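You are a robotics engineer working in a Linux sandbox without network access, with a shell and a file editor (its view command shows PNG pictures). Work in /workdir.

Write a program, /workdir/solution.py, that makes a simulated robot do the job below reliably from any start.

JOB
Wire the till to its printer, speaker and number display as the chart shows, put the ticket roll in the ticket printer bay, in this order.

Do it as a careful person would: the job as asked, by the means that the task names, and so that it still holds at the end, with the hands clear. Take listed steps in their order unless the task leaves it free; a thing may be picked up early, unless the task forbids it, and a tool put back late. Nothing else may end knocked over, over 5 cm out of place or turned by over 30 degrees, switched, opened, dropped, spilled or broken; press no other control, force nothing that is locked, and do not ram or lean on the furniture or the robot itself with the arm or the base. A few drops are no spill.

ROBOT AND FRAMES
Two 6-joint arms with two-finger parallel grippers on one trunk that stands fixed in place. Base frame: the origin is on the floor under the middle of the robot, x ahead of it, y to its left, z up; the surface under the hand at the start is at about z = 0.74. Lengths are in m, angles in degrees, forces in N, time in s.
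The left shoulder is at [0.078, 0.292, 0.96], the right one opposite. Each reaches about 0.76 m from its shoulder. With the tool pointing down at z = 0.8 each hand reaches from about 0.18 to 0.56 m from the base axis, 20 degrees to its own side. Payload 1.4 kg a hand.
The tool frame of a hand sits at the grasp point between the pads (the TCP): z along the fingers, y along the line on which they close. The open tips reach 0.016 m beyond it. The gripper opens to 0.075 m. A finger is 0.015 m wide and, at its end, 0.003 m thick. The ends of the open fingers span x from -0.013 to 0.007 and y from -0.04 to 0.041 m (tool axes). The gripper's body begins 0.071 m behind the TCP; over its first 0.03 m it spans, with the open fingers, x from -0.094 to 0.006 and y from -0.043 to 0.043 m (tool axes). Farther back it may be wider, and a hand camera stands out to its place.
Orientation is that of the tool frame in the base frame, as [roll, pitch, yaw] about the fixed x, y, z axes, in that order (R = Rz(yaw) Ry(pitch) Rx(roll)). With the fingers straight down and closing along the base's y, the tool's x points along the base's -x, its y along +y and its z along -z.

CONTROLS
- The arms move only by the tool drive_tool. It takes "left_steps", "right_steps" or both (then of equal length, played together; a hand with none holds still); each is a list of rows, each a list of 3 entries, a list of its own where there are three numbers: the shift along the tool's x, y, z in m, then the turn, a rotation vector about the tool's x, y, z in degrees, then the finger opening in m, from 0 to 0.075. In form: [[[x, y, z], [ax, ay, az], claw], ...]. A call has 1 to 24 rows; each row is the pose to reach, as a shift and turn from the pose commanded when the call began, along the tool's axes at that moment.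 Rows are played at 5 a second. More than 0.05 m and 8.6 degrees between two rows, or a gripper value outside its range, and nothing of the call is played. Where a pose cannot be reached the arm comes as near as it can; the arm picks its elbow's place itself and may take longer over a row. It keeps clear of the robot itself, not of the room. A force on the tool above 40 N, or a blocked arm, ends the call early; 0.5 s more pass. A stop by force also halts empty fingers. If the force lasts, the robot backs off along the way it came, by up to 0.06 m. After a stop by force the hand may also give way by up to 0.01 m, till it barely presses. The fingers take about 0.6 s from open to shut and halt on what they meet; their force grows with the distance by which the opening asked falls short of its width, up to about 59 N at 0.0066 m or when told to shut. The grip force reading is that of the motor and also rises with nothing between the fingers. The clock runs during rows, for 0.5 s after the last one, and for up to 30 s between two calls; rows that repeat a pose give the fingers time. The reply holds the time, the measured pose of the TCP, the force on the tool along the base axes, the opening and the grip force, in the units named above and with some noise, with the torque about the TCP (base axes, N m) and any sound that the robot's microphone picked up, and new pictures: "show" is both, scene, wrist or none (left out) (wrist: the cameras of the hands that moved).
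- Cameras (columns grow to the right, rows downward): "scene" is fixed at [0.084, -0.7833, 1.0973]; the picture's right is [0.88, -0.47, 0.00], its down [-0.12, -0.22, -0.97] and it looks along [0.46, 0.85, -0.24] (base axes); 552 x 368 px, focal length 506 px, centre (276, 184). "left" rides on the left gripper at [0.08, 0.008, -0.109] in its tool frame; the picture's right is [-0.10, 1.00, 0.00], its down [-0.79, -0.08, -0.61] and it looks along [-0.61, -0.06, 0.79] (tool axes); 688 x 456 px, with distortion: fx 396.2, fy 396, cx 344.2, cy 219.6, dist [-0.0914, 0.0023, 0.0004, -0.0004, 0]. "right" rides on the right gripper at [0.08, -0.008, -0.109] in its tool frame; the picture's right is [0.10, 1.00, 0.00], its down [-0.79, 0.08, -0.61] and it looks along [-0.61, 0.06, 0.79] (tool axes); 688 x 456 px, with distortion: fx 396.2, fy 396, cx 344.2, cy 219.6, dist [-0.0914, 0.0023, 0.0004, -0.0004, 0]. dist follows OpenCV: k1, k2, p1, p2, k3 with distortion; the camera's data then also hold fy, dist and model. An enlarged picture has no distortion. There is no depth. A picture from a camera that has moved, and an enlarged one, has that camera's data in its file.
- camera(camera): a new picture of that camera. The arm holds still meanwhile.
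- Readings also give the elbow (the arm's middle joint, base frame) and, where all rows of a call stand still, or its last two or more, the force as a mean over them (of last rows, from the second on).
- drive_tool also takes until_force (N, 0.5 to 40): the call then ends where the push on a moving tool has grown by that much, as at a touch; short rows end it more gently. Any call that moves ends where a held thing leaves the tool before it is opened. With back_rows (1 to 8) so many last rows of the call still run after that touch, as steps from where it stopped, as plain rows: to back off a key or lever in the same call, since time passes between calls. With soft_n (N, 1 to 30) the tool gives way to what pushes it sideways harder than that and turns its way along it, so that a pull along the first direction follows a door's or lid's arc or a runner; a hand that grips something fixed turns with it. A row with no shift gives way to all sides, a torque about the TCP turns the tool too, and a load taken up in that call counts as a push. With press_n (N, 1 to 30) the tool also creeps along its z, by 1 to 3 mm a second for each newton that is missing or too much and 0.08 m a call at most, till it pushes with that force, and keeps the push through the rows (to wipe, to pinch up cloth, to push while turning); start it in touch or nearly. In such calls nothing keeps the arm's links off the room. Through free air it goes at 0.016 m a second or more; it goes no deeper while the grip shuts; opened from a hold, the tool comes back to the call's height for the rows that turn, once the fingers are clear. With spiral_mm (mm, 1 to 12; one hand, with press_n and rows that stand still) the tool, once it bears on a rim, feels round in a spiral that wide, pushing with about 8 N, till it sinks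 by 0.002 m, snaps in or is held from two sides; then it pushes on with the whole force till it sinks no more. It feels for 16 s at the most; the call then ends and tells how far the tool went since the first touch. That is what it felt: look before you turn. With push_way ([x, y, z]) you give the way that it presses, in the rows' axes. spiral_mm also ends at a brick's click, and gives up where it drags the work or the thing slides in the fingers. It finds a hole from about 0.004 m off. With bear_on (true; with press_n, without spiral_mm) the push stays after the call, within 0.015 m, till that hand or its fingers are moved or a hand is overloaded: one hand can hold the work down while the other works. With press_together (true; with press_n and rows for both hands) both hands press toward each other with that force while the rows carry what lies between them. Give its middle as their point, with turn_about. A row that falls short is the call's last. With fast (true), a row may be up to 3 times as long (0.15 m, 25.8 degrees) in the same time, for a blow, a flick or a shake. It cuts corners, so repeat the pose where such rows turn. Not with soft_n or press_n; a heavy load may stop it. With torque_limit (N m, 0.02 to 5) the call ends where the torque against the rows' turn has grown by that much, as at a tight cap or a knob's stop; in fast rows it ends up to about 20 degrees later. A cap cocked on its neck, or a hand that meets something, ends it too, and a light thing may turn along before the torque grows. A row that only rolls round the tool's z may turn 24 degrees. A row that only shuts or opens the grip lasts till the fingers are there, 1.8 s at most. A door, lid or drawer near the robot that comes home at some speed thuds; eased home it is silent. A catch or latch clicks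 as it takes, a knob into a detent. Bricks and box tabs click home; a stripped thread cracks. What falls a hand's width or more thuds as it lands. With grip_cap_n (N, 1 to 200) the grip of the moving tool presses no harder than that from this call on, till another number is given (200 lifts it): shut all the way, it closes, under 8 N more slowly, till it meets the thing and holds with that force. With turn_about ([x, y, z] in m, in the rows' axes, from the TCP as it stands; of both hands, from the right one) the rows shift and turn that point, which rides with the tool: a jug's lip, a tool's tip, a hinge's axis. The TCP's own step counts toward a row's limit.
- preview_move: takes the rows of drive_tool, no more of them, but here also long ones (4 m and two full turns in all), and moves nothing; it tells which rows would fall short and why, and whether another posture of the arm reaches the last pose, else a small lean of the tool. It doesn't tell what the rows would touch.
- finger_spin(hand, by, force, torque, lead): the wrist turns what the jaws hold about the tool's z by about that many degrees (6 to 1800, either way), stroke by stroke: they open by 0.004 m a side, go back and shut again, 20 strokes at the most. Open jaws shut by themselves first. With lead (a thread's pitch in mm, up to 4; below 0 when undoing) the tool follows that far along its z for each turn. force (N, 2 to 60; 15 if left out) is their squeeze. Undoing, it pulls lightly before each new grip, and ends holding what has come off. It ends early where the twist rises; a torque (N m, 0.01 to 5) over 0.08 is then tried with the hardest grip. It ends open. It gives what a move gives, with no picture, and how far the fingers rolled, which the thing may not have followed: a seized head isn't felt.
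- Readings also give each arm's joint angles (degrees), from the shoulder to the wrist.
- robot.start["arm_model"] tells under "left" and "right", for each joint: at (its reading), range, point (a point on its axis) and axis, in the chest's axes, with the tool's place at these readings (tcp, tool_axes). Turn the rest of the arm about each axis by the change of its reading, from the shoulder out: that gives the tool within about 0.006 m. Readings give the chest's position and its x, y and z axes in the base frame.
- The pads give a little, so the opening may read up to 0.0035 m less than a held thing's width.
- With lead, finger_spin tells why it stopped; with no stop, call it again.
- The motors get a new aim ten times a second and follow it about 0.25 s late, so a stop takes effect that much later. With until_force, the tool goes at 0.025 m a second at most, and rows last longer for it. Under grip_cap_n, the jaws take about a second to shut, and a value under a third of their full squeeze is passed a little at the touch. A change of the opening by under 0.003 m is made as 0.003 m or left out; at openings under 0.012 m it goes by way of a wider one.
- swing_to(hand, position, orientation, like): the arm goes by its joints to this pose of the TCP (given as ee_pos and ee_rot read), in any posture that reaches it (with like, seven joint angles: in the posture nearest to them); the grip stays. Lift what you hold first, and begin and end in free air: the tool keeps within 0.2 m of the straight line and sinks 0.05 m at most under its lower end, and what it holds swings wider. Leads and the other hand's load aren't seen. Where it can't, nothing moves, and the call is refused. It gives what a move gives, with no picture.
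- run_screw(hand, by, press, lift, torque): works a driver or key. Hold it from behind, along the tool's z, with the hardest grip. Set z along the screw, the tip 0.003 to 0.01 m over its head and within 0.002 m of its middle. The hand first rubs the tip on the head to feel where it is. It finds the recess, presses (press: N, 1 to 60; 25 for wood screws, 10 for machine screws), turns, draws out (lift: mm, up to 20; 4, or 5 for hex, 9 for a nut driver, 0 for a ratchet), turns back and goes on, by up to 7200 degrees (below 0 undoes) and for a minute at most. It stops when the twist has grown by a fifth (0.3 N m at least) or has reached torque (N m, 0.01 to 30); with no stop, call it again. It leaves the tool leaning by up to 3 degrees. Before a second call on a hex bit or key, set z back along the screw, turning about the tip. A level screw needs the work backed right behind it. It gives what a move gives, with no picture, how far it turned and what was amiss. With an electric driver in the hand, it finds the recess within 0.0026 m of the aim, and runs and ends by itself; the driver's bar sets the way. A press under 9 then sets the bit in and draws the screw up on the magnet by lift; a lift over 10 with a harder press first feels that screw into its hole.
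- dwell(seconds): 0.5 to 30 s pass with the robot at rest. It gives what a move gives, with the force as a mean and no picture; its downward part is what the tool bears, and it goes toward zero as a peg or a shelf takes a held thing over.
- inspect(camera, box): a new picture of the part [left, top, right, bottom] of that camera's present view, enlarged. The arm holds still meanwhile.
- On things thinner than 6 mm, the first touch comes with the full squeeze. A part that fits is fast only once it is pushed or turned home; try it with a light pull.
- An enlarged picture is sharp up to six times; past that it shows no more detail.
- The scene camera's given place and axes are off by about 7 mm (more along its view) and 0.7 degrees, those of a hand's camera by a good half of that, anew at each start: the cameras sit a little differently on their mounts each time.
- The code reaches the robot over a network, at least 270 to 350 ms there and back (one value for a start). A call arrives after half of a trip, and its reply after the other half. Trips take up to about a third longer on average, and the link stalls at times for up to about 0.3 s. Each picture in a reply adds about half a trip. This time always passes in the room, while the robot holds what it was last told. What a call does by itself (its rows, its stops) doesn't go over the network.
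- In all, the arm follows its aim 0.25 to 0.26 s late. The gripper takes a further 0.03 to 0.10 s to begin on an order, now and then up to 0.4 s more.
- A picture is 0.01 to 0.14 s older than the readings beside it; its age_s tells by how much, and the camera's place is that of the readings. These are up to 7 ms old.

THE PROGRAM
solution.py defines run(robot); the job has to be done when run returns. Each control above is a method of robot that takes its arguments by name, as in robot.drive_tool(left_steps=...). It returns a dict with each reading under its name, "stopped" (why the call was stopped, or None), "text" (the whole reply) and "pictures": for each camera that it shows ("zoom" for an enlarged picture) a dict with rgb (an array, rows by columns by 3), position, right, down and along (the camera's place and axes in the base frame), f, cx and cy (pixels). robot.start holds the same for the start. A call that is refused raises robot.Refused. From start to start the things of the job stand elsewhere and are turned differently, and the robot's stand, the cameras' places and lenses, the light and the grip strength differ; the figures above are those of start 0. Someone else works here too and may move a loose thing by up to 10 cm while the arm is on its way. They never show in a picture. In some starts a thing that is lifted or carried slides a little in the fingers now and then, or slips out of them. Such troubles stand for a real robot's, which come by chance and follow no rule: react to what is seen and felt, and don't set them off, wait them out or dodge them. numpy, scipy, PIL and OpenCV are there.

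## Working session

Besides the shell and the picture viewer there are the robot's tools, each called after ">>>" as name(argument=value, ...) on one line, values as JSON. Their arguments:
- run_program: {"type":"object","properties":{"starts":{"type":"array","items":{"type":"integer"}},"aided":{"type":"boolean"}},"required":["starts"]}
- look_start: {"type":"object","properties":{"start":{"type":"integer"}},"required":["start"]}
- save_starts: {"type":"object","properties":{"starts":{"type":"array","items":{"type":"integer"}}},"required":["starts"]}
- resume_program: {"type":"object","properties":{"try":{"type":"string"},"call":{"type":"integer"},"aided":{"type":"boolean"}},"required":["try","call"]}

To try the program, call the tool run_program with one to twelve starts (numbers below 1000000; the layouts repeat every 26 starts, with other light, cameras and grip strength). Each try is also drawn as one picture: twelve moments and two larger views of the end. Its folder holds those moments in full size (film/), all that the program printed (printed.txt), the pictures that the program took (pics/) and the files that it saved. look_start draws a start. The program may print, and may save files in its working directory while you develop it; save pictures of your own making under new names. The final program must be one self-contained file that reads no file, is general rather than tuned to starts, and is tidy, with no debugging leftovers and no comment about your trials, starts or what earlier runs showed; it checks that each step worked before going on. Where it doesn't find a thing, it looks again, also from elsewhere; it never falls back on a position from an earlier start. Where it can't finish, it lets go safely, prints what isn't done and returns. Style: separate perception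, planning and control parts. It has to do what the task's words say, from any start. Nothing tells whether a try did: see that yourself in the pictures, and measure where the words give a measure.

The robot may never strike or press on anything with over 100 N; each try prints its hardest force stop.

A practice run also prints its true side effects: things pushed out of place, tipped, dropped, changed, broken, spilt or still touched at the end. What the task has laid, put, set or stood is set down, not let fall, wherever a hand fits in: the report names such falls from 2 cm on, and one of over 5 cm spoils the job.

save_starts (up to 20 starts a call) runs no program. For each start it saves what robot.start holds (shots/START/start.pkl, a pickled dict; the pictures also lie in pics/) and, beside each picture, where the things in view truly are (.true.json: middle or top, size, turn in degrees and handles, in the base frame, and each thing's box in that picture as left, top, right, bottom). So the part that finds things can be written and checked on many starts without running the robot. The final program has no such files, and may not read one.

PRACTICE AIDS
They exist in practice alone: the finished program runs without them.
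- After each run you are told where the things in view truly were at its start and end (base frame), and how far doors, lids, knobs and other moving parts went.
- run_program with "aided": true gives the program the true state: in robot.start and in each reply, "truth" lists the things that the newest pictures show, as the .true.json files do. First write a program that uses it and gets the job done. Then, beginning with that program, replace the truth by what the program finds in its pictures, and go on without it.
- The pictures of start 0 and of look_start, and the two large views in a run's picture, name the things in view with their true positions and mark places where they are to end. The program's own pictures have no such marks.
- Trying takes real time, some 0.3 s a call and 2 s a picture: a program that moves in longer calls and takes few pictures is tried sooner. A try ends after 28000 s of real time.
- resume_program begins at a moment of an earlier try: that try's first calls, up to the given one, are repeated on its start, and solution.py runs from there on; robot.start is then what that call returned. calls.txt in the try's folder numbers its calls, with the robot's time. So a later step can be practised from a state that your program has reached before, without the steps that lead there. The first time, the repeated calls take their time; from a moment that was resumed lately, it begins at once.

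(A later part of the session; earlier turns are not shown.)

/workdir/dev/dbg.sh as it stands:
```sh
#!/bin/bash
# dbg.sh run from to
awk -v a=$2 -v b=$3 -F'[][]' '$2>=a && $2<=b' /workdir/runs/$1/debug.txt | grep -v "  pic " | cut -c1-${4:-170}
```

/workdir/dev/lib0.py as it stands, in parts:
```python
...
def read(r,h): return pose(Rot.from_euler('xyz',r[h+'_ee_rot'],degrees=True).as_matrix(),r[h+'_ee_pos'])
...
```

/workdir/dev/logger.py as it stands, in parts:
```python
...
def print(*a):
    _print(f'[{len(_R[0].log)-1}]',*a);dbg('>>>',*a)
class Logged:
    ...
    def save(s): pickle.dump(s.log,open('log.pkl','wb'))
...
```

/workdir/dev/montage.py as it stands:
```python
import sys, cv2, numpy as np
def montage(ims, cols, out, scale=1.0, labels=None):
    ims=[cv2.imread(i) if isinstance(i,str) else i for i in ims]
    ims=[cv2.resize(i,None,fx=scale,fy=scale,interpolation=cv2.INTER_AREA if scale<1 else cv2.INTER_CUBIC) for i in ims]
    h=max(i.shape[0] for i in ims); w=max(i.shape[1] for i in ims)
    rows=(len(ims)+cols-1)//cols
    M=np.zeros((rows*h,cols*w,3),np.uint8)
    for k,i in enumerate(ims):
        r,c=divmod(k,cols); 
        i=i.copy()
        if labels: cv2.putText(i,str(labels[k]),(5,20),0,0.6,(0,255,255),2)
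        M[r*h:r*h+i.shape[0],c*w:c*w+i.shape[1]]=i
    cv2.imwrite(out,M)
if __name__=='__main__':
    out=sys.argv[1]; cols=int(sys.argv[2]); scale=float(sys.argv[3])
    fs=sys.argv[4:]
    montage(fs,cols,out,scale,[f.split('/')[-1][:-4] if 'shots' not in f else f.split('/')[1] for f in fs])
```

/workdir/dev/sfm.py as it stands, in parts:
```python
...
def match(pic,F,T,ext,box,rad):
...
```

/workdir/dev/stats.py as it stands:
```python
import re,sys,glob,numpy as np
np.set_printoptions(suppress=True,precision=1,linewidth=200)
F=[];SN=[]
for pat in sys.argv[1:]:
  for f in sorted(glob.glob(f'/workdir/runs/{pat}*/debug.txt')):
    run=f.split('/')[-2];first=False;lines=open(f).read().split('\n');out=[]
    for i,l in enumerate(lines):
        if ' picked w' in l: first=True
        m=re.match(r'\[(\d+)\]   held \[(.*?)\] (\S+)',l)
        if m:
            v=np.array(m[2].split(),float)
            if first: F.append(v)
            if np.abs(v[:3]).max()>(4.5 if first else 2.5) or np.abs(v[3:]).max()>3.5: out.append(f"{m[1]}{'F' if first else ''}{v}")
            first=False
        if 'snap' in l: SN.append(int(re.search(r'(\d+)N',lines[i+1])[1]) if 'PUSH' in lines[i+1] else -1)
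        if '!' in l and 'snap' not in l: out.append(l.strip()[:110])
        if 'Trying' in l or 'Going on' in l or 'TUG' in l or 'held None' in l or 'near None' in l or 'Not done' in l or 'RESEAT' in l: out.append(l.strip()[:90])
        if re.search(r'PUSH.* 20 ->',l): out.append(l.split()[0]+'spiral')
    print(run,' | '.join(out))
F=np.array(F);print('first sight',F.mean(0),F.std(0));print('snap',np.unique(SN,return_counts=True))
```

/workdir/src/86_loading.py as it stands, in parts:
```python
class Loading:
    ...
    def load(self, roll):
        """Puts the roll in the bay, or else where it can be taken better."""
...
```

>>> run_program(starts=[56,48,65,66,67,68,69,70,71,72,73,75], aided=true)

```text
start 56: the program ran to its end; ended at 489 s after 352 calls; force stops 0; side effects: none; picture: runs/030_start56/film.png
truly, at the start (base frame, m): blue lead middle [0.331, 0.229, 0.743]; blue plug middle [0.417, 0.134, 0.746], turned -96.0 degrees; blue plug middle [0.436, 0.303, 0.746], turned -96.0 degrees; green lead middle [0.338, -0.155, 0.743]; green plug middle [0.399, -0.074, 0.746], turned -77.0 degrees; green plug middle [0.428, -0.201, 0.746], turned -77.0 degrees; red lead middle [0.294, -0.169, 0.742]; red plug middle [0.43, -0.002, 0.746], turned -93.0 degrees; red plug middle [0.415, -0.347, 0.746], turned -93.0 degrees; ticket roll middle [0.441, 0.448, 0.773], turned -103.0 degrees; roll holder middle [0.441, 0.448, 0.745], turned -103.0 degrees
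truly, at the end (base frame, m): blue lead middle [0.397, 0.17, 0.767]; blue plug middle [0.504, 0.085, 0.785], turned -94.0 degrees; blue plug middle [0.474, 0.26, 0.785], turned -90.0 degrees; green lead middle [0.405, -0.162, 0.777]; green plug middle [0.49, -0.105, 0.785], turned -95.0 degrees; green plug middle [0.474, -0.23, 0.785], turned -90.0 degrees; red lead middle [0.357, -0.19, 0.757]; red plug middle [0.494, -0.025, 0.785], turned -95.0 degrees; red plug middle [0.472, -0.365, 0.785], turned -90.0 degrees; ticket roll middle [0.534, 0.259, 0.849], turned -90.0 degrees; ticket printer bay top [0.534, 0.26, 0.82], turned -90.0 degrees; roll holder middle [0.44, 0.447, 0.745], turned -103.0 degrees
[46] Plugged the blue lead into the till.
[91] Plugged the blue lead into the printer.
[142] Plugged the green lead into the speaker.
[187] Plugged the green lead into the till.
[241] Plugged the red lead into the display.
[283] Plugged the red lead into the till.
[352] The job is done.
[352] real time 765 cpu 49

start 48: the program ran to its end; ended at 209 s after 112 calls; force stops 0; side effects: none; picture: runs/030_start48/film.png
truly, at the start (base frame, m): blue lead middle [0.449, -0.008, 0.743]; blue plug middle [0.507, -0.122, 0.746], turned -111.0 degrees; blue plug middle [0.569, 0.036, 0.746], turned -112.0 degrees; green lead middle [0.329, -0.13, 0.743]; green plug middle [0.424, -0.097, 0.746], turned -111.0 degrees; green plug middle [0.379, -0.218, 0.746], turned -110.0 degrees; red lead middle [0.303, -0.283, 0.743]; red plug middle [0.482, -0.167, 0.746], turned -117.0 degrees; red plug middle [0.384, -0.468, 0.746], turned -89.0 degrees; ticket roll middle [0.666, 0.086, 0.773], turned 0.0 degrees; ticket printer bay top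 [0.703, -0.052, 0.82], turned -135.0 degrees; cream till middle [0.612, -0.343, 0.808], turned -138.0 degrees
truly, at the end (base frame, m): blue lead middle [0.449, -0.008, 0.743]; blue plug middle [0.507, -0.122, 0.746], turned -111.0 degrees; blue plug middle [0.569, 0.036, 0.746], turned -112.0 degrees; green lead middle [0.329, -0.13, 0.743]; green plug middle [0.424, -0.097, 0.746], turned -111.0 degrees; green plug middle [0.379, -0.218, 0.746], turned -110.0 degrees; red lead middle [0.303, -0.283, 0.743]; red plug middle [0.482, -0.167, 0.746], turned -117.0 degrees; red plug middle [0.384, -0.468, 0.746], turned -89.0 degrees; ticket roll middle [0.666, 0.086, 0.773], turned 0.0 degrees; ticket printer bay top [0.703, -0.052, 0.82], turned -135.0 degrees; cream till middle [0.612, -0.343, 0.808], turned -138.0 degrees
[14] Trying again, as the left hand cannot make out the printer.
[19] Trying again, as the left hand cannot make out the printer.
[24] Trying again, as the left hand cannot make out the printer.
[34] Trying again, as the right hand cannot make out the printer.
[46] Trying again, as the right hand cannot make out the printer.
[58] Trying again, as the right hand cannot make out the printer.
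[64] Trying again, as the left hand cannot make out the printer.
[69] Trying again, as the left hand cannot make out the printer.
[74] Trying again, as the left hand cannot make out the printer.
[85] Trying again, as the right hand cannot make out the printer.
[97] Trying again, as the right hand cannot make out the printer.
[109] Trying again, as the right hand cannot make out the printer.
[112] Not done: wiring the till to the printer, wiring the till to the speaker, wiring the till to the display, putting the roll in the bay.
[112] real time 297 cpu 44

start 65: the program ran to its end; ended at 632 s after 431 calls; force stops 1, the hardest at 69 N; side effects: none; picture: runs/030_start65/film.png
truly, at the start (base frame, m): blue lead middle [0.299, 0.053, 0.743]; blue plug middle [0.366, -0.056, 0.746], turned -107.0 degrees; blue plug middle [0.415, 0.107, 0.746], turned -107.0 degrees; green lead middle [0.332, -0.249, 0.743]; green plug middle [0.416, -0.192, 0.746], turned -96.0 degrees; green plug middle [0.403, -0.321, 0.746], turned -96.0 degrees; red lead middle [0.292, -0.321, 0.742]; red plug middle [0.412, -0.143, 0.746], turned -87.0 degrees; red plug middle [0.43, -0.487, 0.746], turned -87.0 degrees; ticket roll middle [0.276, 0.21, 0.773], turned -27.0 degrees; ticket printer bay top [0.534, 0.16, 0.82], turned -90.0 degrees; roll holder middle [0.276, 0.209, 0.745], turned -27.0 degrees; cream till middle [0.628, -0.097, 0.808], turned -87.0 degrees
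truly, at the end (base frame, m): blue lead middle [0.371, 0.074, 0.767]; blue plug middle [0.451, -0.016, 0.785], turned -87.0 degrees; blue plug middle [0.473, 0.16, 0.785], turned -90.0 degrees; green lead middle [0.389, -0.271, 0.777]; green plug middle [0.461, -0.206, 0.785], turned -87.0 degrees; green plug middle [0.473, -0.33, 0.785], turned -90.0 degrees; red lead middle [0.336, -0.299, 0.757]; red plug middle [0.455, -0.126, 0.785], turned -87.0 degrees; red plug middle [0.472, -0.465, 0.785], turned -90.0 degrees; ticket roll middle [0.534, 0.161, 0.849], turned -90.0 degrees; ticket printer bay top [0.534, 0.16, 0.82], turned -90.0 degrees; roll holder middle [0.275, 0.21, 0.745], turned -27.0 degrees
[84] Plugged the blue lead into the printer.
[144] Plugged the blue lead into the till.
[182] Trying again, as the right arm did not get there: stopped in row 5 (right hand): the force on the tool passed its limit at 69 N (the readings are from after the stop); the commanded pose is now the measured one.
[224] Plugged the green lead into the speaker.
[269] Plugged the green lead into the till.
[321] Plugged the red lead into the till.
[365] Plugged the red lead into the display.
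[431] The job is done.
[431] real time 919 cpu 53

start 66: the program ran to its end; ended at 511 s after 355 calls; force stops 0; side effects: none; picture: runs/030_start66/film.png
truly, at the start (base frame, m): blue lead middle [0.287, 0.283, 0.743]; blue plug middle [0.371, 0.186, 0.746], turned -97.0 degrees; blue plug middle [0.392, 0.355, 0.746], turned -97.0 degrees; green lead middle [0.298, -0.127, 0.743]; green plug middle [0.323, -0.029, 0.746], turned -54.0 degrees; green plug middle [0.399, -0.135, 0.746], turned -54.0 degrees; red lead middle [0.228, -0.098, 0.742]; red plug middle [0.373, 0.061, 0.746], turned -96.0 degrees; red plug middle [0.339, -0.283, 0.746], turned -96.0 degrees; ticket roll middle [0.468, 0.429, 0.773], turned 59.0 degrees; ticket printer bay top [0.534, 0.31, 0.82], turned -90.0 degrees; roll holder middle [0.469, 0.428, 0.745], turned 59.0 degrees; cream till middle [0.642, 0.065, 0.808], turned -87.0 degrees
truly, at the end (base frame, m): blue lead middle [0.375, 0.227, 0.767]; blue plug middle [0.464, 0.146, 0.785], turned -87.0 degrees; blue plug middle [0.473, 0.31, 0.785], turned -90.0 degrees; green lead middle [0.397, -0.113, 0.777]; green plug middle [0.474, -0.18, 0.785], turned -90.0 degrees; red lead middle [0.344, -0.144, 0.757]; red plug middle [0.469, 0.036, 0.785], turned -87.0 degrees; red plug middle [0.47, -0.315, 0.785], turned -90.0 degrees; ticket roll middle [0.535, 0.31, 0.849], turned 90.0 degrees; ticket printer bay top [0.534, 0.31, 0.82], turned -90.0 degrees; roll holder middle [0.469, 0.428, 0.745], turned 59.0 degrees
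[49] Plugged the blue lead into the till.
[94] Plugged the blue lead into the printer.
[150] Plugged the green lead into the speaker.
[194] Plugged the green lead into the till.
[246] Plugged the red lead into the display.
[291] Plugged the red lead into the till.
[355] The job is done.
[355] real time 794 cpu 47

start 67: the program ran to its end; ended at 573 s after 392 calls; force stops 0; side effects: none; picture: runs/030_start67/film.png
truly, at the start (base frame, m): blue lead middle [0.273, 0.316, 0.743]; blue plug middle [0.327, 0.2, 0.746], turned -114.0 degrees; blue plug middle [0.395, 0.356, 0.746], turned -114.0 degrees; green lead middle [0.347, 0.084, 0.743]; green plug middle [0.409, 0.165, 0.746], turned -77.0 degrees; green plug middle [0.438, 0.038, 0.746], turned -77.0 degrees; red lead middle [0.286, -0.071, 0.743]; red plug middle [0.398, 0.113, 0.746], turned -84.0 degrees; red plug middle [0.43, -0.231, 0.746], turned -85.0 degrees; ticket roll middle [0.379, 0.65, 0.773], turned -125.0 degrees; ticket printer bay top [0.534, 0.41, 0.82], turned -90.0 degrees; roll holder middle [0.379, 0.65, 0.745], turned -125.0 degrees
truly, at the end (base frame, m): blue lead middle [0.403, 0.325, 0.766]; blue plug middle [0.517, 0.246, 0.785], turned -98.0 degrees; blue plug middle [0.474, 0.41, 0.785], turned -90.0 degrees; green lead middle [0.412, 0.01, 0.781]; green plug middle [0.49, 0.059, 0.785], turned -99.0 degrees; green plug middle [0.474, -0.08, 0.785], turned -91.0 degrees; red lead middle [0.363, -0.036, 0.756]; red plug middle [0.499, 0.138, 0.785], turned -98.0 degrees; red plug middle [0.472, -0.215, 0.785], turned -90.0 degrees; ticket roll middle [0.534, 0.411, 0.849], turned -90.0 degrees; ticket printer bay top [0.534, 0.41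, 0.82], turned -90.0 degrees; roll holder middle [0.379, 0.65, 0.745], turned -125.0 degrees
[52] Plugged the blue lead into the printer.
[95] Plugged the blue lead into the till.
[149] Plugged the green lead into the speaker.
[192] Plugged the green lead into the till.
[274] Plugged the red lead into the till.
[317] Plugged the red lead into the display.
[392] The job is done.
[392] real time 912 cpu 51

start 68: the program ran to its end; ended at 564 s after 382 calls; force stops 0; side effects: none; picture: runs/030_start68/film.png
truly, at the start (base frame, m): blue lead middle [0.301, -0.029, 0.743]; blue plug middle [0.425, -0.056, 0.746], turned -60.0 degrees; blue plug middle [0.342, 0.092, 0.746], turned -61.0 degrees; green lead middle [0.266, -0.305, 0.743]; green plug middle [0.286, -0.206, 0.746], turned -51.0 degrees; green plug middle [0.368, -0.307, 0.746], turned -51.0 degrees; red lead middle [0.247, -0.235, 0.743]; red plug middle [0.417, -0.104, 0.747], turned -108.0 degrees; red plug middle [0.322, -0.437, 0.746], turned -106.0 degrees; ticket roll middle [0.437, 0.333, 0.773], turned 90.0 degrees; ticket printer bay top [0.534, 0.16, 0.82], turned -90.0 degrees; cream till middle [0.655, -0.111, 0.808], turned -93.0 degrees; roll holder middle [0.437, 0.333, 0.745], turned 90.0 degrees
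truly, at the end (base frame, m): blue lead middle [0.388, 0.074, 0.767]; blue plug middle [0.488, -0.012, 0.785], turned -93.0 degrees; blue plug middle [0.473, 0.16, 0.785], turned -90.0 degrees; green lead middle [0.398, -0.263, 0.777]; green plug middle [0.478, -0.201, 0.785], turned -93.0 degrees; green plug middle [0.473, -0.33, 0.785], turned -90.0 degrees; red lead middle [0.35, -0.292, 0.757]; red plug middle [0.479, -0.121, 0.785], turned -93.0 degrees; red plug middle [0.472, -0.465, 0.785], turned -90.0 degrees; ticket roll middle [0.533, 0.159, 0.849], turned 91.0 degrees; ticket printer bay top [0.534, 0.16, 0.82], turned -90.0 degrees; roll holder middle [0.436, 0.332, 0.745], turned 90.0 degrees
[51] Plugged the blue lead into the printer.
[99] Plugged the blue lead into the till.
[151] Plugged the green lead into the speaker.
[198] Plugged the green lead into the till.
[279] Plugged the red lead into the display.
[320] Plugged the red lead into the till.
[382] The job is done.
[382] real time 832 cpu 50

start 69: the program ran to its end; ended at 535 s after 382 calls; force stops 0; side effects: none; picture: runs/030_start69/film.png
truly, at the start (base frame, m): blue lead middle [0.329, 0.113, 0.743]; blue plug middle [0.402, 0.008, 0.746], turned -103.0 degrees; blue plug middle [0.441, 0.174, 0.746], turned -103.0 degrees; green lead middle [0.338, -0.308, 0.743]; green plug middle [0.423, -0.253, 0.746], turned -97.0 degrees; green plug middle [0.406, -0.382, 0.746], turned -97.0 degrees; red lead middle [0.232, -0.304, 0.742]; red plug middle [0.302, -0.101, 0.746], turned -72.0 degrees; red plug middle [0.407, -0.43, 0.746], turned -72.0 degrees; ticket roll middle [0.398, 0.278, 0.773], turned -106.0 degrees; ticket printer bay top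 [0.534, 0.16, 0.82], turned -90.0 degrees; roll holder middle [0.397, 0.278, 0.745], turned -106.0 degrees; cream till middle [0.655, -0.123, 0.808], turned -97.0 degrees
truly, at the end (base frame, m): blue lead middle [0.391, 0.074, 0.767]; blue plug middle [0.495, -0.012, 0.785], turned -97.0 degrees; blue plug middle [0.473, 0.16, 0.785], turned -90.0 degrees; green lead middle [0.396, -0.263, 0.777]; green plug middle [0.472, -0.201, 0.785], turned -97.0 degrees; green plug middle [0.473, -0.33, 0.785], turned -90.0 degrees; red lead middle [0.351, -0.289, 0.757]; red plug middle [0.48, -0.121, 0.785], turned -97.0 degrees; red plug middle [0.471, -0.465, 0.785], turned -90.0 degrees; ticket roll middle [0.535, 0.161, 0.849], turned -90.0 degrees; ticket printer bay top [0.534, 0.16, 0.82], turned -90.0 degrees; roll holder middle [0.398, 0.278, 0.745], turned -106.0 degrees
[57] Plugged the blue lead into the till.
[100] Plugged the blue lead into the printer.
[156] Plugged the green lead into the till.
[201] Plugged the green lead into the speaker.
[250] Plugged the red lead into the display.
[316] Plugged the red lead into the till.
[382] The job is done.
[382] real time 818 cpu 54

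start 70: the program ran to its end; ended at 538 s after 369 calls; force stops 0; side effects: none; picture: runs/030_start70/film.png
truly, at the start (base frame, m): blue lead middle [0.324, 0.074, 0.743]; blue plug middle [0.418, -0.013, 0.746], turned -91.0 degrees; blue plug middle [0.422, 0.157, 0.746], turned -91.0 degrees; green lead middle [0.297, -0.176, 0.743]; green plug middle [0.366, -0.102, 0.746], turned -82.0 degrees; green plug middle [0.383, -0.231, 0.746], turned -82.0 degrees; red lead middle [0.304, -0.236, 0.742]; red plug middle [0.42, -0.055, 0.746], turned -86.0 degrees; red plug middle [0.444, -0.399, 0.746], turned -86.0 degrees; ticket roll middle [0.533, 0.474, 0.773], turned 26.0 degrees; ticket printer bay top [0.584, 0.21, 0.82], turned -90.0 degrees
truly, at the end (base frame, m): blue lead middle [0.426, 0.128, 0.767]; blue plug middle [0.516, 0.045, 0.785], turned -90.0 degrees; blue plug middle [0.523, 0.21, 0.785], turned -90.0 degrees; green lead middle [0.442, -0.214, 0.777]; green plug middle [0.515, -0.145, 0.785], turned -90.0 degrees; green plug middle [0.523, -0.28, 0.785], turned -90.0 degrees; red lead middle [0.393, -0.243, 0.757]; red plug middle [0.514, -0.065, 0.785], turned -89.0 degrees; red plug middle [0.522, -0.415, 0.785], turned -90.0 degrees; ticket roll middle [0.585, 0.21, 0.849], turned 90.0 degrees; ticket printer bay top [0.584, 0.21, 0.82], turned -90.0 degrees; roll holder middle [0.529, 0.479, 0.745], turned 27.0 degrees
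[49] Plugged the blue lead into the printer.
[94] Plugged the blue lead into the till.
[146] Plugged the green lead into the speaker.
[191] Plugged the green lead into the till.
[242] Plugged the red lead into the display.
[284] Plugged the red lead into the till.
[309] Trying again, as the left arm did not get there: stopped in row 6 (left hand): the held thing left the tool; the commanded pose is now the measured one.
[369] The job is done.
[369] real time 774 cpu 48

start 71: the program ran to its end; ended at 540 s after 370 calls; force stops 0; side effects: none; picture: runs/030_start71/film.png
truly, at the start (base frame, m): blue lead middle [0.36, 0.221, 0.743]; blue plug middle [0.397, 0.099, 0.746], turned -122.0 degrees; blue plug middle [0.486, 0.243, 0.746], turned -122.0 degrees; green lead middle [0.314, -0.049, 0.743]; green plug middle [0.396, 0.01, 0.746], turned -94.0 degrees; green plug middle [0.386, -0.12, 0.746], turned -94.0 degrees; red lead middle [0.256, -0.131, 0.74]; red plug middle [0.378, 0.046, 0.746], turned -88.0 degrees; red plug middle [0.391, -0.299, 0.746], turned -88.0 degrees; ticket roll middle [0.38, 0.4, 0.773], turned 80.0 degrees; ticket printer bay top [0.584, 0.31, 0.82], turned -90.0 degrees; roll holder middle [0.381, 0.4, 0.745], turned 80.0 degrees
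truly, at the end (base frame, m): blue lead middle [0.425, 0.221, 0.768]; blue plug middle [0.51, 0.13, 0.785], turned -87.0 degrees; blue plug middle [0.523, 0.31, 0.785], turned -90.0 degrees; green lead middle [0.443, -0.121, 0.776]; green plug middle [0.52, -0.06, 0.785], turned -87.0 degrees; green plug middle [0.523, -0.18, 0.785], turned -90.0 degrees; red lead middle [0.389, -0.153, 0.757]; red plug middle [0.514, 0.02, 0.785], turned -87.0 degrees; red plug middle [0.521, -0.315, 0.785], turned -90.0 degrees; ticket roll middle [0.586, 0.313, 0.849], turned 90.0 degrees; ticket printer bay top [0.584, 0.31, 0.82], turned -90.0 degrees; roll holder middle [0.38, 0.4, 0.745], turned 80.0 degrees
[63] Plugged the blue lead into the printer.
[109] Plugged the blue lead into the till.
[163] Plugged the green lead into the speaker.
[210] Plugged the green lead into the till.
[265] Plugged the red lead into the display.
[306] Plugged the red lead into the till.
[370] The job is done.
[370] real time 819 cpu 51

start 72: the program ran to its end; ended at 647 s after 438 calls; force stops 0; side effects: none; picture: runs/030_start72/film.png
truly, at the start (base frame, m): blue lead middle [0.277, 0.095, 0.743]; blue plug middle [0.402, 0.038, 0.746], turned -68.0 degrees; blue plug middle [0.339, 0.196, 0.746], turned -68.0 degrees; green lead middle [0.243, -0.035, 0.744]; green plug middle [0.327, 0.021, 0.746], turned -96.0 degrees; green plug middle [0.313, -0.108, 0.746], turned -96.0 degrees; red lead middle [0.293, -0.226, 0.742]; red plug middle [0.41, -0.045, 0.746], turned -86.0 degrees; red plug middle [0.433, -0.39, 0.746], turned -86.0 degrees; ticket roll middle [0.534, 0.416, 0.773], turned 134.0 degrees; ticket printer bay top [0.534, 0.26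, 0.82], turned -90.0 degrees; roll holder middle [0.534, 0.416, 0.745], turned 134.0 degrees; cream till middle [0.675, -0.017, 0.808], turned -98.0 degrees
truly, at the end (base frame, m): blue lead middle [0.403, 0.188, 0.766]; blue plug middle [0.517, 0.098, 0.785], turned -98.0 degrees; blue plug middle [0.473, 0.26, 0.785], turned -90.0 degrees; green lead middle [0.408, -0.154, 0.777]; green plug middle [0.491, -0.091, 0.785], turned -98.0 degrees; green plug middle [0.474, -0.23, 0.785], turned -90.0 degrees; red lead middle [0.365, -0.178, 0.757]; red plug middle [0.5, -0.011, 0.785], turned -98.0 degrees; red plug middle [0.471, -0.365, 0.785], turned -90.0 degrees; ticket roll middle [0.535, 0.262, 0.849], turned 90.0 degrees; ticket printer bay top [0.534, 0.26, 0.82], turned -90.0 degrees; roll holder middle [0.534, 0.417, 0.745], turned 134.0 degrees
[52] Plugged the blue lead into the printer.
[97] Plugged the blue lead into the till.
[175] Plugged the green lead into the speaker.
[266] Plugged the green lead into the till.
[320] Plugged the red lead into the till.
[363] Plugged the red lead into the display.
[438] The job is done.
[438] real time 903 cpu 62

start 73: the program ran to its end; ended at 505 s after 355 calls; force stops 0; side effects: none; picture: runs/030_start73/film.png
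truly, at the start (base frame, m): blue lead middle [0.279, 0.023, 0.743]; blue plug middle [0.395, -0.032, 0.746], turned -74.0 degrees; blue plug middle [0.348, 0.131, 0.746], turned -74.0 degrees; green lead middle [0.291, -0.22, 0.743]; green plug middle [0.362, -0.146, 0.746], turned -81.0 degrees; green plug middle [0.372, -0.268, 0.746], turned -75.0 degrees; red lead middle [0.285, -0.239, 0.742]; red plug middle [0.433, -0.08, 0.746], turned -87.0 degrees; red plug middle [0.4, -0.422, 0.746], turned -98.0 degrees; ticket roll middle [0.501, 0.326, 0.773], turned 2.0 degrees; ticket printer bay top [0.534, 0.16, 0.82], turned -90.0 degrees; roll holder middle [0.501, 0.325, 0.745], turned 2.0 degrees; cream till middle [0.651, -0.106, 0.808], turned -93.0 degrees
truly, at the end (base frame, m): blue lead middle [0.385, 0.075, 0.767]; blue plug middle [0.483, -0.009, 0.785], turned -92.0 degrees; blue plug middle [0.473, 0.16, 0.785], turned -90.0 degrees; green lead middle [0.396, -0.262, 0.777]; green plug middle [0.473, -0.198, 0.785], turned -92.0 degrees; green plug middle [0.473, -0.33, 0.785], turned -90.0 degrees; red lead middle [0.349, -0.29, 0.757]; red plug middle [0.476, -0.118, 0.785], turned -93.0 degrees; red plug middle [0.472, -0.465, 0.785], turned -90.0 degrees; ticket roll middle [0.535, 0.157, 0.849], turned -90.0 degrees; ticket printer bay top [0.534, 0.16, 0.82], turned -90.0 degrees; roll holder middle [0.501, 0.325, 0.745], turned 1.0 degrees
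[52] Plugged the blue lead into the printer.
[96] Plugged the blue lead into the till.
[151] Plugged the green lead into the speaker.
[197] Plugged the green lead into the till.
[249] Plugged the red lead into the display.
[293] Plugged the red lead into the till.
[355] The job is done.
[355] real time 753 cpu 46

start 75: the program ran to its end; ended at 612 s after 408 calls; force stops 0; side effects: none; picture: runs/030_start75/film.png
truly, at the start (base frame, m): blue lead middle [0.364, 0.031, 0.743]; blue plug middle [0.401, -0.091, 0.746], turned -121.0 degrees; blue plug middle [0.49, 0.054, 0.746], turned -122.0 degrees; green lead middle [0.323, -0.259, 0.743]; green plug middle [0.414, -0.207, 0.746], turned -102.0 degrees; green plug middle [0.386, -0.334, 0.746], turned -102.0 degrees; red lead middle [0.284, -0.4, 0.742]; red plug middle [0.341, -0.193, 0.746], turned -69.0 degrees; red plug middle [0.467, -0.514, 0.746], turned -69.0 degrees; ticket roll middle [0.362, 0.329, 0.773], turned -65.0 degrees; ticket printer bay top [0.584, 0.11, 0.82], turned -90.0 degrees; roll holder middle [0.362, 0.328, 0.745], turned -65.0 degrees; cream till middle [0.703, -0.164, 0.808], turned -93.0 degrees
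truly, at the end (base frame, m): blue lead middle [0.436, 0.022, 0.767]; blue plug middle [0.535, -0.065, 0.785], turned -93.0 degrees; blue plug middle [0.523, 0.11, 0.785], turned -90.0 degrees; green lead middle [0.447, -0.321, 0.777]; green plug middle [0.525, -0.254, 0.785], turned -93.0 degrees; green plug middle [0.524, -0.38, 0.785], turned -90.0 degrees; red lead middle [0.399, -0.343, 0.757]; red plug middle [0.528, -0.174, 0.785], turned -93.0 degrees; red plug middle [0.522, -0.515, 0.785], turned -90.0 degrees; ticket roll middle [0.589, 0.109, 0.849], turned -90.0 degrees; ticket printer bay top [0.584, 0.11, 0.82], turned -90.0 degrees; roll holder middle [0.361, 0.329, 0.745], turned -65.0 degrees
[68] Plugged the blue lead into the printer.
[114] Plugged the blue lead into the till.
[171] Plugged the green lead into the speaker.
[213] Plugged the green lead into the till.
[271] Plugged the red lead into the display.
[314] Plugged the red lead into the till.
[342] Trying again, as the left arm did not get there: stopped in row 11 (left hand): the held thing left the tool; the commanded pose is now the measured one.
[408] The job is done.
[408] real time 859 cpu 59
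```

```bash
cd /workdir; cp -r src keep/src_030; python dev/stats.py 030; dev/dbg.sh 030_start65 144 190 200
```

```text
030_start48 [14] >>> Trying again, as the left hand cannot make out the printer. | [19] >>> Trying again, as the left hand cannot make out the printer. | [24] >>> Trying again, as the left hand cannot make out the printer. | [34] >>> Trying again, as the right hand cannot make out the printer. | [46] >>> Trying again, as the right hand cannot make out the printer. | [58] >>> Trying again, as the right hand cannot make out the printer. | [64] >>> Trying again, as the left hand cannot make out the printer. | [69] >>> Trying again, as the left hand cannot make out the printer. | [74] >>> Trying again, as the left hand cannot make out the printer. | [85] >>> Trying again, as the right hand cannot make out the printer. | [97] >>> Trying again, as the right hand cannot make out the printer. | [109] >>> Trying again, as the right hand cannot make out the printer. | [112] >>> Not done: wiring the till to the printer, wiring the till to the speaker, wiring
030_start56 
030_start65 [42] TUG at (378,131,743.0,h-14) (374,132,757.2,h166) tilt 15 | [181]    ! [] stopped in row 5 (right hand): the force on the tool passed its limit at 69 N (the readings are  | [182] >>> Trying again, as the right arm did not get there: stopped in row 5 (right hand):
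030_start66 
030_start67 [231] TUG at (372,54,743.0,h-6) (368,54,757.2,h174) tilt 15
030_start68 
030_start69 
030_start70 [308]    ! [] stopped in row 6 (left hand): the held thing left the tool; the commanded pose is now the measur | [309] >>> Trying again, as the left arm did not get there: stopped in row 6 (left hand): t
030_start71 
030_start72 
030_start73 
030_start75 [341]    ! [] stopped in row 11 (left hand): the held thing left the tool; the commanded pose is now the measu | [342] >>> Trying again, as the left arm did not get there: stopped in row 11 (left hand): 
first sight [-0.1  0.1  0.2 -0.1 -0.2 -0.1] [1.6 0.3 0.8 0.4 0.4 0.3]
snap (array([12, 15, 18, 21]), array([27, 29,  9,  1]))
[144] >>> Plugged the blue lead into the till.
[148]   SEATED blue 1.00 [0.3 0.3 0.5] 
[154]   SEATED blue 1.00 [-1.3  0.3  1.1] 
[159]   lying green [('(403,-324,743.8,h-6)', 14), ('(414,-193,743.5,h-3)', 14)]
[159] STUDY right the green lead into the speaker
[165]  device (472,-334,740.0,h-0) off [-0.   0.   0.6  3.3  1.8 -0.5] mount [ 1.1 -0.7 -0.2  0.1  0.1  0.1]
[173]   lying green [('(403,-327,744.0,h-6)', 1), ('(416,-195,744.0,h-6)', 2)]
[175] PICK right the green lead into the speaker (403,-327,744.0,h-6) tilt 44
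[178]   near ('(403,-327,744.9,h-5)', array([ 0.1, -0.1,  0.9,  0. ,  0. ,  0.2])) 0.97 true [0.403, -0.321, 0.746] -96.0 90
[180]   near ('(403,-324,737.6,h1)', array([ 0.2,  2.5, -7.3,  0. ,  0. ,  5.9])) 0.85 true [0.403, -0.321, 0.746] -96.0 90
[181]    ! [] stopped in row 5 (right hand): the force on the tool passed its limit at 69 N (the readings are from after the stop); the commanded pose is now the measured one
[182] >>> Trying again, as the right arm did not get there: stopped in row 5 (right hand): the force on the tool passed its limit at 69 N (the readings are from after the stop); the commanded pose is 
[188]   lying green [('(399,-325,743.9,h-6)', 14), ('(412,-195,743.8,h-4)', 14)]
[188] STUDY right the green lead into the speaker
```

```bash
cd /workdir; dev/dbg.sh 030_start48 0 40 200; cat dev/mv.sh; cat dev/src.py dev/replay.py
```

```text
[5]   roll_on_table None [11.  8. 13. 16. 12.  8. 10. 14. 44. 44. 33. 36.] [([0.666, 0.086, 0.773], 0.0, 2)]
[5]   roll_on_printer None [] [([0.666, 0.086, 0.773], 0.0, 2)]
[8]   roll_on_table None [10. 20. 14. 25. 36. 18. 36. 39.] [([0.666, 0.086, 0.773], 0.0, 2)]
[8]   roll_on_printer None [] [([0.666, 0.086, 0.773], 0.0, 2)]
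[11]   roll_on_table ('(671,81,781.0,h90)', 'lean 0', array([-204.2,   50.7,  -68. ])) [90. 90. 90. 17. 37. 35. 50. 32.] [([0.666, 0.086, 0.773], 0.0, 2)]
[14]   lying blue [('(586,21,746.8,h-21)', 1), ('(525,-141,751.4,h-20)', 12)]
[14] STUDY left the blue lead into the printer
[14] >>> Trying again, as the left hand cannot make out the printer.
[19]   lying blue [('(585,19,746.8,h-21)', 0), ('(523,-142,751.6,h-20)', 12)]
[19] STUDY left the blue lead into the printer
[19] >>> Trying again, as the left hand cannot make out the printer.
[24]   lying blue [('(585,19,746.4,h-21)', 1), ('(523,-143,751.4,h-20)', 12)]
[24] STUDY left the blue lead into the printer
[24] >>> Trying again, as the left hand cannot make out the printer.
[29]   lying blue [('(586,21,746.3,h-21)', 1), ('(524,-141,751.3,h-20)', 12)]
[31] STUDY right the blue lead into the printer
[34] >>> Trying again, as the right hand cannot make out the printer.
[40]   lying blue [('(585,22,746.7,h-21)', 1), ('(524,-140,751.3,h-20)', 12)]
#!/bin/bash
# mv.sh run cols scale n1 n2 ...
r=$1;c=$2;s=$3;shift 3; python /workdir/dev/montage.py /workdir/dev/m0.png $c $s $(printf "/workdir/runs/$r/v%04d.jpg " $@)
import os
os.environ['OMP_NUM_THREADS']='1';os.environ['OPENBLAS_NUM_THREADS']='1'
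import glob,sys,pickle,time,json
sys.path.insert(0,'/workdir/dev')
from montage import montage
for _f in sorted(glob.glob('/workdir/src/*.py')): exec(compile(open(_f).read(),_f,'exec'))
np.set_printoptions(suppress=True,linewidth=200,precision=2)
U=np.array([MM]*3+[DEG]*3)
def rtool(r,h): return frame(Rotation.from_euler('xyz',r[h+'_ee_rot'],degrees=True).as_matrix(),r[h+'_ee_pos'])
def truths(s):
    L={}
    for ss in (s%26,s%26+26):
      if ss<40:
       for c in ['scene','left','right']:
        for t in json.load(open(f'/workdir/shots/{ss}/pics/000_{c}.true.json'))['things']: L[(t['name'],str(t.get('centre')))]=t
    return list(L.values())
exec(open('/workdir/dev/replay.py').read())
def load(run):
  L=pickle.load(open(f'/workdir/runs/{run}/log.pkl','rb'))
  for r in L:
    for d in (r.get('pictures') or {}).values():
      if d['rgb'].ndim<3: d['rgb']=cv2.imdecode(d['rgb'],1)
  return L
def replay(run):
  L=load(run)
  kin={h:Kinematics(L[0],h) for h in HANDS}
  pics=[Picture(L[0]['pictures'][c]) for c in ('scene','left','right')]
  row,sc=find_row(pics); B={h:Bearings(kin[h],row) for h in HANDS}
  for i,r in enumerate(L):
    if 'left_ee_pos' in r:
      for h in HANDS: B[h].note_reading(rtool(r,h),np.radians(r[h+'_joint angles'])[kin[h].moving])
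      last=r
    for c,d in r.get('pictures',{}).items():
      if c=='scene' or (c=='zoom' and r.get('tag')=='side'): continue
      h=c if c!='zoom' else min(HANDS,key=lambda h:np.linalg.norm(np.subtract(last[h+'_ee_pos'],d['position'])))
      P=Picture(d)
      B[h].learn_from(B['left' if h=='right' else 'right'])
      seen=P.marks=B[h].observe(P,last[h+'_width'])
      yield i,r,c,h,P,B,seen
def bgr(P): return np.ascontiguousarray(P.rgb[...,::-1].astype(np.uint8))
def dots(im,px,col=(0,255,255),r=1):
    for p in px: cv2.circle(im,(int(round(p[0]*16)),int(round(p[1]*16))),int(r*16),col,-1,cv2.LINE_AA,4)
def draw_plug(im,P,lead,pose,col=(0,255,255),r=1):
    pts,_=plug_outline(lead,carry(inverse(pose),P.pose[:3,3]))
    dots(im,P.pixels(carry(pose,pts)),col,r)
    dots(im,P.pixels(carry(pose,[[lead.tip,0,0]])),(255,0,255),2*r)
def dump(W):
  for k,v in W.part.items():
    if k=='play' or (k in DEVICES and k not in W.found): continue
    sc=U if k=='mount' else (np.array([MM,MM,DEG]) if k in DEVICES else DEG)
    print('  ',k,W.state[v]/sc,np.sqrt(np.diag(W.covariance))[v]/sc)
```

```bash
cd /workdir; dev/mv.sh 030_start65 2 1 178 180; python - <<'EOF'
from PIL import Image
a=Image.open('/workdir/runs/030_start65/v0180.jpg').crop((240,130,460,330)).resize((880,800),Image.BICUBIC)
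a.save('/workdir/dev/m1.png')
EOF
grep -h "  near (" runs/02[89]*/debug.txt runs/030*/debug.txt | python -c "
import sys,re,numpy as np
np.set_printoptions(suppress=True,precision=1,linewidth=200)
rows=[]
for l in sys.stdin:
    m=re.match(r'\[(\d+)\].*array\(\[(.*?)\]\)\) (\S+)',l)
    rows.append((int(m[1]),np.array(m[2].split(','),float),float(m[3])))
first=[];second=[]
for i,(n,v,s) in enumerate(rows):
    (second if i and rows[i-1][0]==n-2 else first).append(np.r_[v,s*100])
for A in (first,second):
    A=np.array(A);print(len(A),A.mean(0),A.std(0));print(np.percentile(A,[0,1,5,95,99,100],axis=0))
"
```

```text
224 [ 0.1 -0.   1.   0.   0.  -0.  95.6] [0.2 1.1 1.5 0.  0.  0.5 6.5]
[[ -0.6  -3.4  -3.3   0.    0.   -2.1  62. ]
 [ -0.5  -2.8  -2.    0.    0.   -1.5  73. ]
 [ -0.3  -2.1  -1.4   0.    0.   -0.8  83. ]
 [  0.3   1.7   3.3   0.    0.    0.8 100. ]
 [  0.4   2.8   4.8   0.    0.    1.4 100. ]
 [  0.5   3.2  10.3   0.    0.    1.9 100. ]]
223 [ 0.   0.1  0.2  0.   0.   0.1 94.1] [0.1 1.  0.8 0.  0.  1.1 7.1]
[[ -0.5  -2.2  -7.3   0.    0.   -1.1  61. ]
 [ -0.4  -1.5  -1.1   0.    0.   -0.7  68.1]
 [ -0.2  -0.9  -0.6   0.    0.   -0.5  81.1]
 [  0.2   1.2   1.4   0.    0.    0.7 100. ]
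 [  0.3   2.    1.9   0.    0.    1.3 100. ]
 [  0.4  11.4   2.3   0.    0.   14.4 100. ]]
```

View /workdir/dev/m0.png

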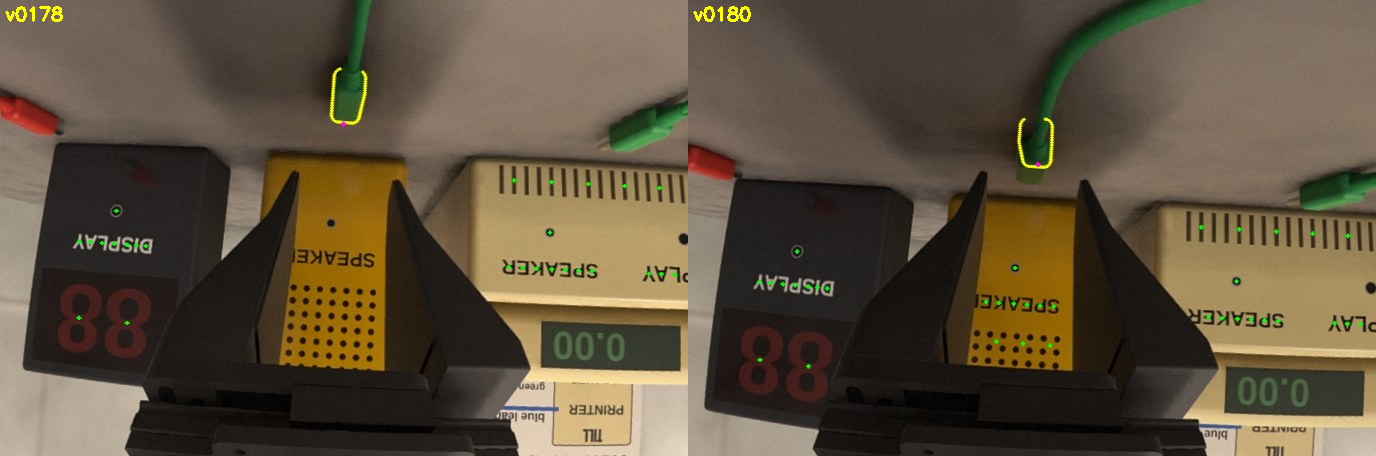

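View /workdir/dev/m1.png

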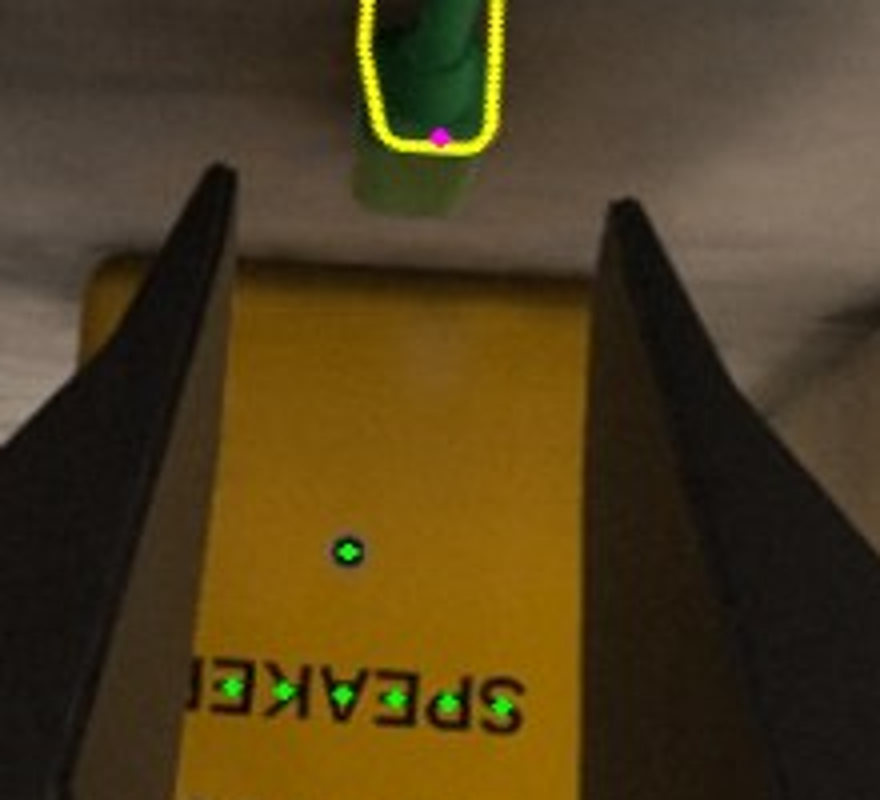

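```bash
cd /workdir; python - <<'EOF'
exec(open('dev/src.py').read())
L=load('030_start65')
for i in range(178,184):
    r=L[i];print(i,r['call'][0],r['right_ee_pos'],r['right_ee_rot'],r['right_force'],r['right_moment'],r['stopped'])
    if i==181: print(r['call'][1]);print(r['text'])
EOF
grep -n -B3 -A3 "11\.4\|10\.3" runs/02[89]*/debug.txt runs/030*/debug.txt | grep "near (" | cut -c1-220
```

```text
178 drive_tool [0.389, -0.32, 0.8063] [178.0, 47.6, 173.8] [-0.7, 0.0, 1.7] [0.0, -0.02, 0.01] None
179 drive_tool [0.3886, -0.3211, 0.7789] [178.6, 47.8, 174.6] [-0.9, -0.1, 1.8] [0.0, 0.03, 0.0] None
180 drive_tool [0.3885, -0.3211, 0.7788] [178.6, 47.7, 174.6] [-0.8, 0.2, 1.3] [0.02, -0.03, -0.02] None
181 drive_tool [0.3895, -0.3217, 0.7665] [179.0, 48.2, 179.7] [-1.1, 0.7, 2.8] [0.06, 0.13, -0.05] stopped in row 5 (right hand): the force on the tool passed its limit at 69 N (the readings are from after the stop); the commanded pose is now the measured one
{'right_steps': [[[0.0038516709140832273, -0.0005288167713869973, 0.0031743918206884048], [-0.9539338925332013, 0.07709963116446816, -1.034182690303501], 0.034], [[0.007171335551634073, -0.0010337601191551249, 0.006705463703751968], [-1.9825850322000342, 0.020751283256242058, -2.118097329107674], 0.034], [[0.010499187880361416, -0.0015388119151716895, 0.010240811823696128], [-3.0110736813169474, -0.033988333381808504, -3.201078375315894], 0.034], [[0.013834645547185054, -0.002043654486255597, 0.013780347584675695], [-4.039472605536758, -0.08716283538778517, -4.2830485355634345], 0.034], [[0.013834645547185054, -0.002043654486255597, 0.013780347584675695], [-4.039472605536757, -0.08716283538778541, -4.283048535563435], 0.034]]}
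time_s: 263.7
left_ee_pos: [0.3195, 0.4065, 0.9894]
left_ee_rot: [-175.5, 14.5, -148.6]
left_force: [-1.8, 0.0, -1.5]
left_moment: [0.04, 0.01, -0.01]
left_width: 0.0749
left_grip_force: 0.1
left_joint angles: [-25.0, -2.4, 0.0, 104.2, 63.3, 87.1, 6.2]
left_elbow: [0.068, 0.3037, 1.224]
right_ee_pos: [0.3895, -0.3217, 0.7665]
right_ee_rot: [179.0, 48.2, 179.7]
right_force: [-1.1, 0.7, 2.8]
right_moment: [0.06, 0.13, -0.05]
right_width: 0.0343
right_grip_force: 0.1
right_joint angles: [-5.9, 22.2, 0.0, 157.5, -47.8, 84.8, -3.7]
right_elbow: [0.1789, -0.3121, 1.2038]
right joints allow a turn about the tool's z of: [120.0, -120.0]
chest position: [0.0001, -0.0002, 0.96]
chest axes: [[1.0, 0.0002, 0.0], [-0.0002, 1.0, 0.0001], [0.0, -0.0001, 1.0]]
stops so far: 1, the hardest at 69 N
stopped in row 5 (right hand): the force on the tool passed its limit at 69 N (the readings are from after the stop); the commanded pose is now the measured one
182 dwell [0.3895, -0.3224, 0.7663] [179.0, 48.5, 179.6] [-1.8, -0.5, 6.9] [-0.08, 0.12, -0.01] None
183 drive_tool [0.3897, -0.3232, 0.7662] [179.3, 48.4, 179.7] [-4.7, 0.0, 9.4] [0.01, 0.17, -0.01] None
runs/028_start44/debug.txt-233-[314]   roll near (579,198,884.8,h179) [ 0.  -0.1 -0.1  0.5 -0.  -0.2] [100. 100.] [([0.585, 0.209, 0.884], 90.0, 6)]
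runs/029_start55/debug.txt-243-[331]   roll near (543,61,886.5,h-180) [-0.4  0.1 -0.5  0.2 -0.  -0. ] [100. 100.] [([0.536, 0.06, 0.885], -90.0, 3)]
runs/029_start63/debug.txt-186-[264]   near ('(447,228,749.9,h37)', array([-0. ,  1.8,  3.3,  0. ,  0. , -0.8])) 0.62 true [0.427, 0.214, 0.753] -55.0 77
runs/029_start63/debug.txt:188:[266]   near ('(440,237,746.8,h52)', array([ 0.1, 11.4, -3.1,  0. ,  0. , 14.4])) 0.61 true [0.425, 0.22, 0.748] -32.0 86
runs/030_start72/debug.txt:132:[202]   near ('(347,-22,755.5,h68)', array([-0.6,  1.2, 10.3,  0. ,  0. , -0.5])) 0.65 true [0.332, -0.033, 0.747] -20.0 90
runs/030_start72/debug.txt-134-[204]   near ('(347,-23,754.5,h68)', array([-0.4,  0. , -1. ,  0. ,  0. , -0.2])) 0.67 true [0.332, -0.033, 0.747] -20.0 90
```

```bash
cd /workdir; dev/dbg.sh 030_start72 97 266 170 | grep -v "PUSH\|SIGHT\|held"; dev/mv.sh 030_start72 2 1 202 204; grep -h "  near (" runs/02[89]*/debug.txt runs/030*/debug.txt | python -c "
import sys,re,numpy as np
np.set_printoptions(suppress=True,precision=1,linewidth=200)
z=[]
for l in sys.stdin:
    m=re.match(r'\[(\d+)\].*?\(\'\((.*?),(.*?),(.*?),h',l); z.append(float(m[4]))
print(np.percentile(z,[0,0.5,1,5,25,50,75,95,99,100]))
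print(sorted(z)[:10],sorted(z)[-10:])
"; grep -h " grasp w" runs/02[89]*/debug.txt runs/030*/debug.txt | sed 's/.*, \(.*\)\]/\1/' | sort -n | awk '{a[NR]=$1}END{print NR,a[1],a[int(NR/2)],a[NR-5],a[NR-4],a[NR-3],a[NR-2],a[NR-1],a[NR]}'
```

```text
[97] >>> Plugged the blue lead into the till.
[101]   SEATED blue 0.99 [-0.3  0.2  0.6] 
[104]   SEATED blue 1.00 [-0.   0.2 -0.3] 
[109]   lying green [('(330,-109,745.2,h-7)', 0), ('(345,22,745.4,h-6)', 0)]
[109] STUDY right the green lead into the speaker
[115]  device (488,-227,740.0,h-0) off [-0.  -0.  -0.1  0.2 -0.7 -0.1] mount [ 2.5  2.2  2.   0.1  0.3 -0.4]
[123]   lying green [('(326,-105,744.5,h-7)', 0), ('(339,25,745.8,h-6)', 2)]
[129] RELAY
[132] PICK right the green lead into the speaker (326,-105,744.5,h-7) tilt 15
[135]   near ('(326,-104,745.1,h-6)', array([0.1, 1. , 0.5, 0. , 0. , 0.2])) 1.00 true [0.313, -0.108, 0.746] -96.0 88
[137]   near ('(326,-103,745.1,h-6)', array([ 0.1,  1.2, -0. ,  0. ,  0. ,  0.2])) 1.00 true [0.313, -0.108, 0.746] -96.0 88
[139]  grasp w 0.0109 f [-1.2, -1.4, 1.2]
[140]  picked w 0.0109 [ 0.4  0.   0.4  0.1 -0.1 -0.1]
[140]  LAY (418,-227,746.0,h-0)
[149]   lying green [('(417,-227,744.5,h-3)', 1)]
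[151] PICK right the green lead into the speaker (417,-227,744.5,h-3) tilt 44
[154]   near ('(417,-228,744.4,h-3)', array([-0. , -0.4, -0. ,  0. ,  0. , -0.2])) 1.00 true [0.401, -0.23, 0.746] -93.0 90
[156]   near ('(417,-228,745.2,h-4)', array([-0.1, -0.5,  0.8,  0. ,  0. , -0.6])) 0.92 true [0.401, -0.23, 0.746] -93.0 90
[158]  grasp w 0.0107 f [0.4, 0.1, -0.4]
[159]  picked w 0.0107 [ 0.5  0.   0.  -0.1 -0.1  0. ]
[170]    ! ['heard: snap'] None
[175] >>> Plugged the green lead into the speaker.
[180]   lying green [('(349,-24,744.7,h69)', 14)]
[180] STUDY left the green lead into the till
[183]  device (528,4,740.0,h-9) off [ 0.  -0.3  0.  -2.6 -0.5 -1.9] mount [-3.7 -0.   1.5  0.1  0.   0.1]
[191]   lying green [('(348,-22,745.2,h69)', 14)]
[192] RELAY
[199] PICK left the green lead into the till (348,-22,745.2,h69) tilt -15
[202]   near ('(347,-22,755.5,h68)', array([-0.6,  1.2, 10.3,  0. ,  0. , -0.5])) 0.65 true [0.332, -0.033, 0.747] -20.0 90
[204]   near ('(347,-23,754.5,h68)', array([-0.4,  0. , -1. ,  0. ,  0. , -0.2])) 0.67 true [0.332, -0.033, 0.747] -20.0 90
[206]  grasp w 0.0108 f [-0.6, 0.4, -0.1]
[207]  picked w 0.0108 [-0.5 -0.   0.1 -0.2  0.1 -0.1]
[207]  LAY (380,-104,746.0,h21)
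[217]   lying green [('(379,-97,745.7,h39)', 0)]
[218] RELAY
[221] PICK left the green lead into the till (379,-97,745.7,h39) tilt 15
[224]   near ('(379,-97,746.6,h39)', array([-0.3, -0.7,  0.9,  0. ,  0. ,  0.3])) 1.00 true [0.359, -0.104, 0.746] -50.0 90
[226]   near ('(379,-98,746.7,h39)', array([-0.4, -0.5,  0.1,  0. ,  0. ,  0. ])) 1.00 true [0.359, -0.104, 0.746] -50.0 90
[228]  grasp w 0.011 f [-1.4, 3.5, 0.7]
[229]  picked w 0.011 [-0.3  0.  -1.2 -0.2 -0.3  0.1]
[229]  LAY (443,-83,746.0,h-9)
[238]   lying green [('(441,-73,746.0,h22)', 2)]
[240] PICK left the green lead into the till (441,-73,746.0,h22) tilt 44
[243]   near ('(442,-76,749.1,h22)', array([ 0.1, -2.3,  3.1,  0. ,  0. , -0.3])) 1.00 true [0.419, -0.077, 0.746] -67.0 90
[245]   near ('(442,-75,749.7,h22)', array([ 0.2,  0.5,  0.6,  0. ,  0. , -0.2])) 1.00 true [0.419, -0.077, 0.746] -67.0 90
[247]  grasp w 0.0107 f [-0.1, -0.2, 0.8]
[248]  picked w 0.0107 [-0.   0.   0.  -0.1  0.  -0.3]
[261]    ! ['heard: snap'] None
[266] >>> Plugged the green lead into the till.
[737.6 742.  742.7 744.1 745.1 745.6 746.2 747.6 749.7 755.5]
[737.6, 741.9, 742.0, 742.2, 742.6, 742.9, 743.0, 743.1, 743.3, 743.3] [748.6, 749.1, 749.4, 749.6, 749.7, 749.7, 749.9, 750.6, 754.5, 755.5]
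228 -0.8 0.9 3.8 3.9 3.9 4.0 4.9 7.7
```

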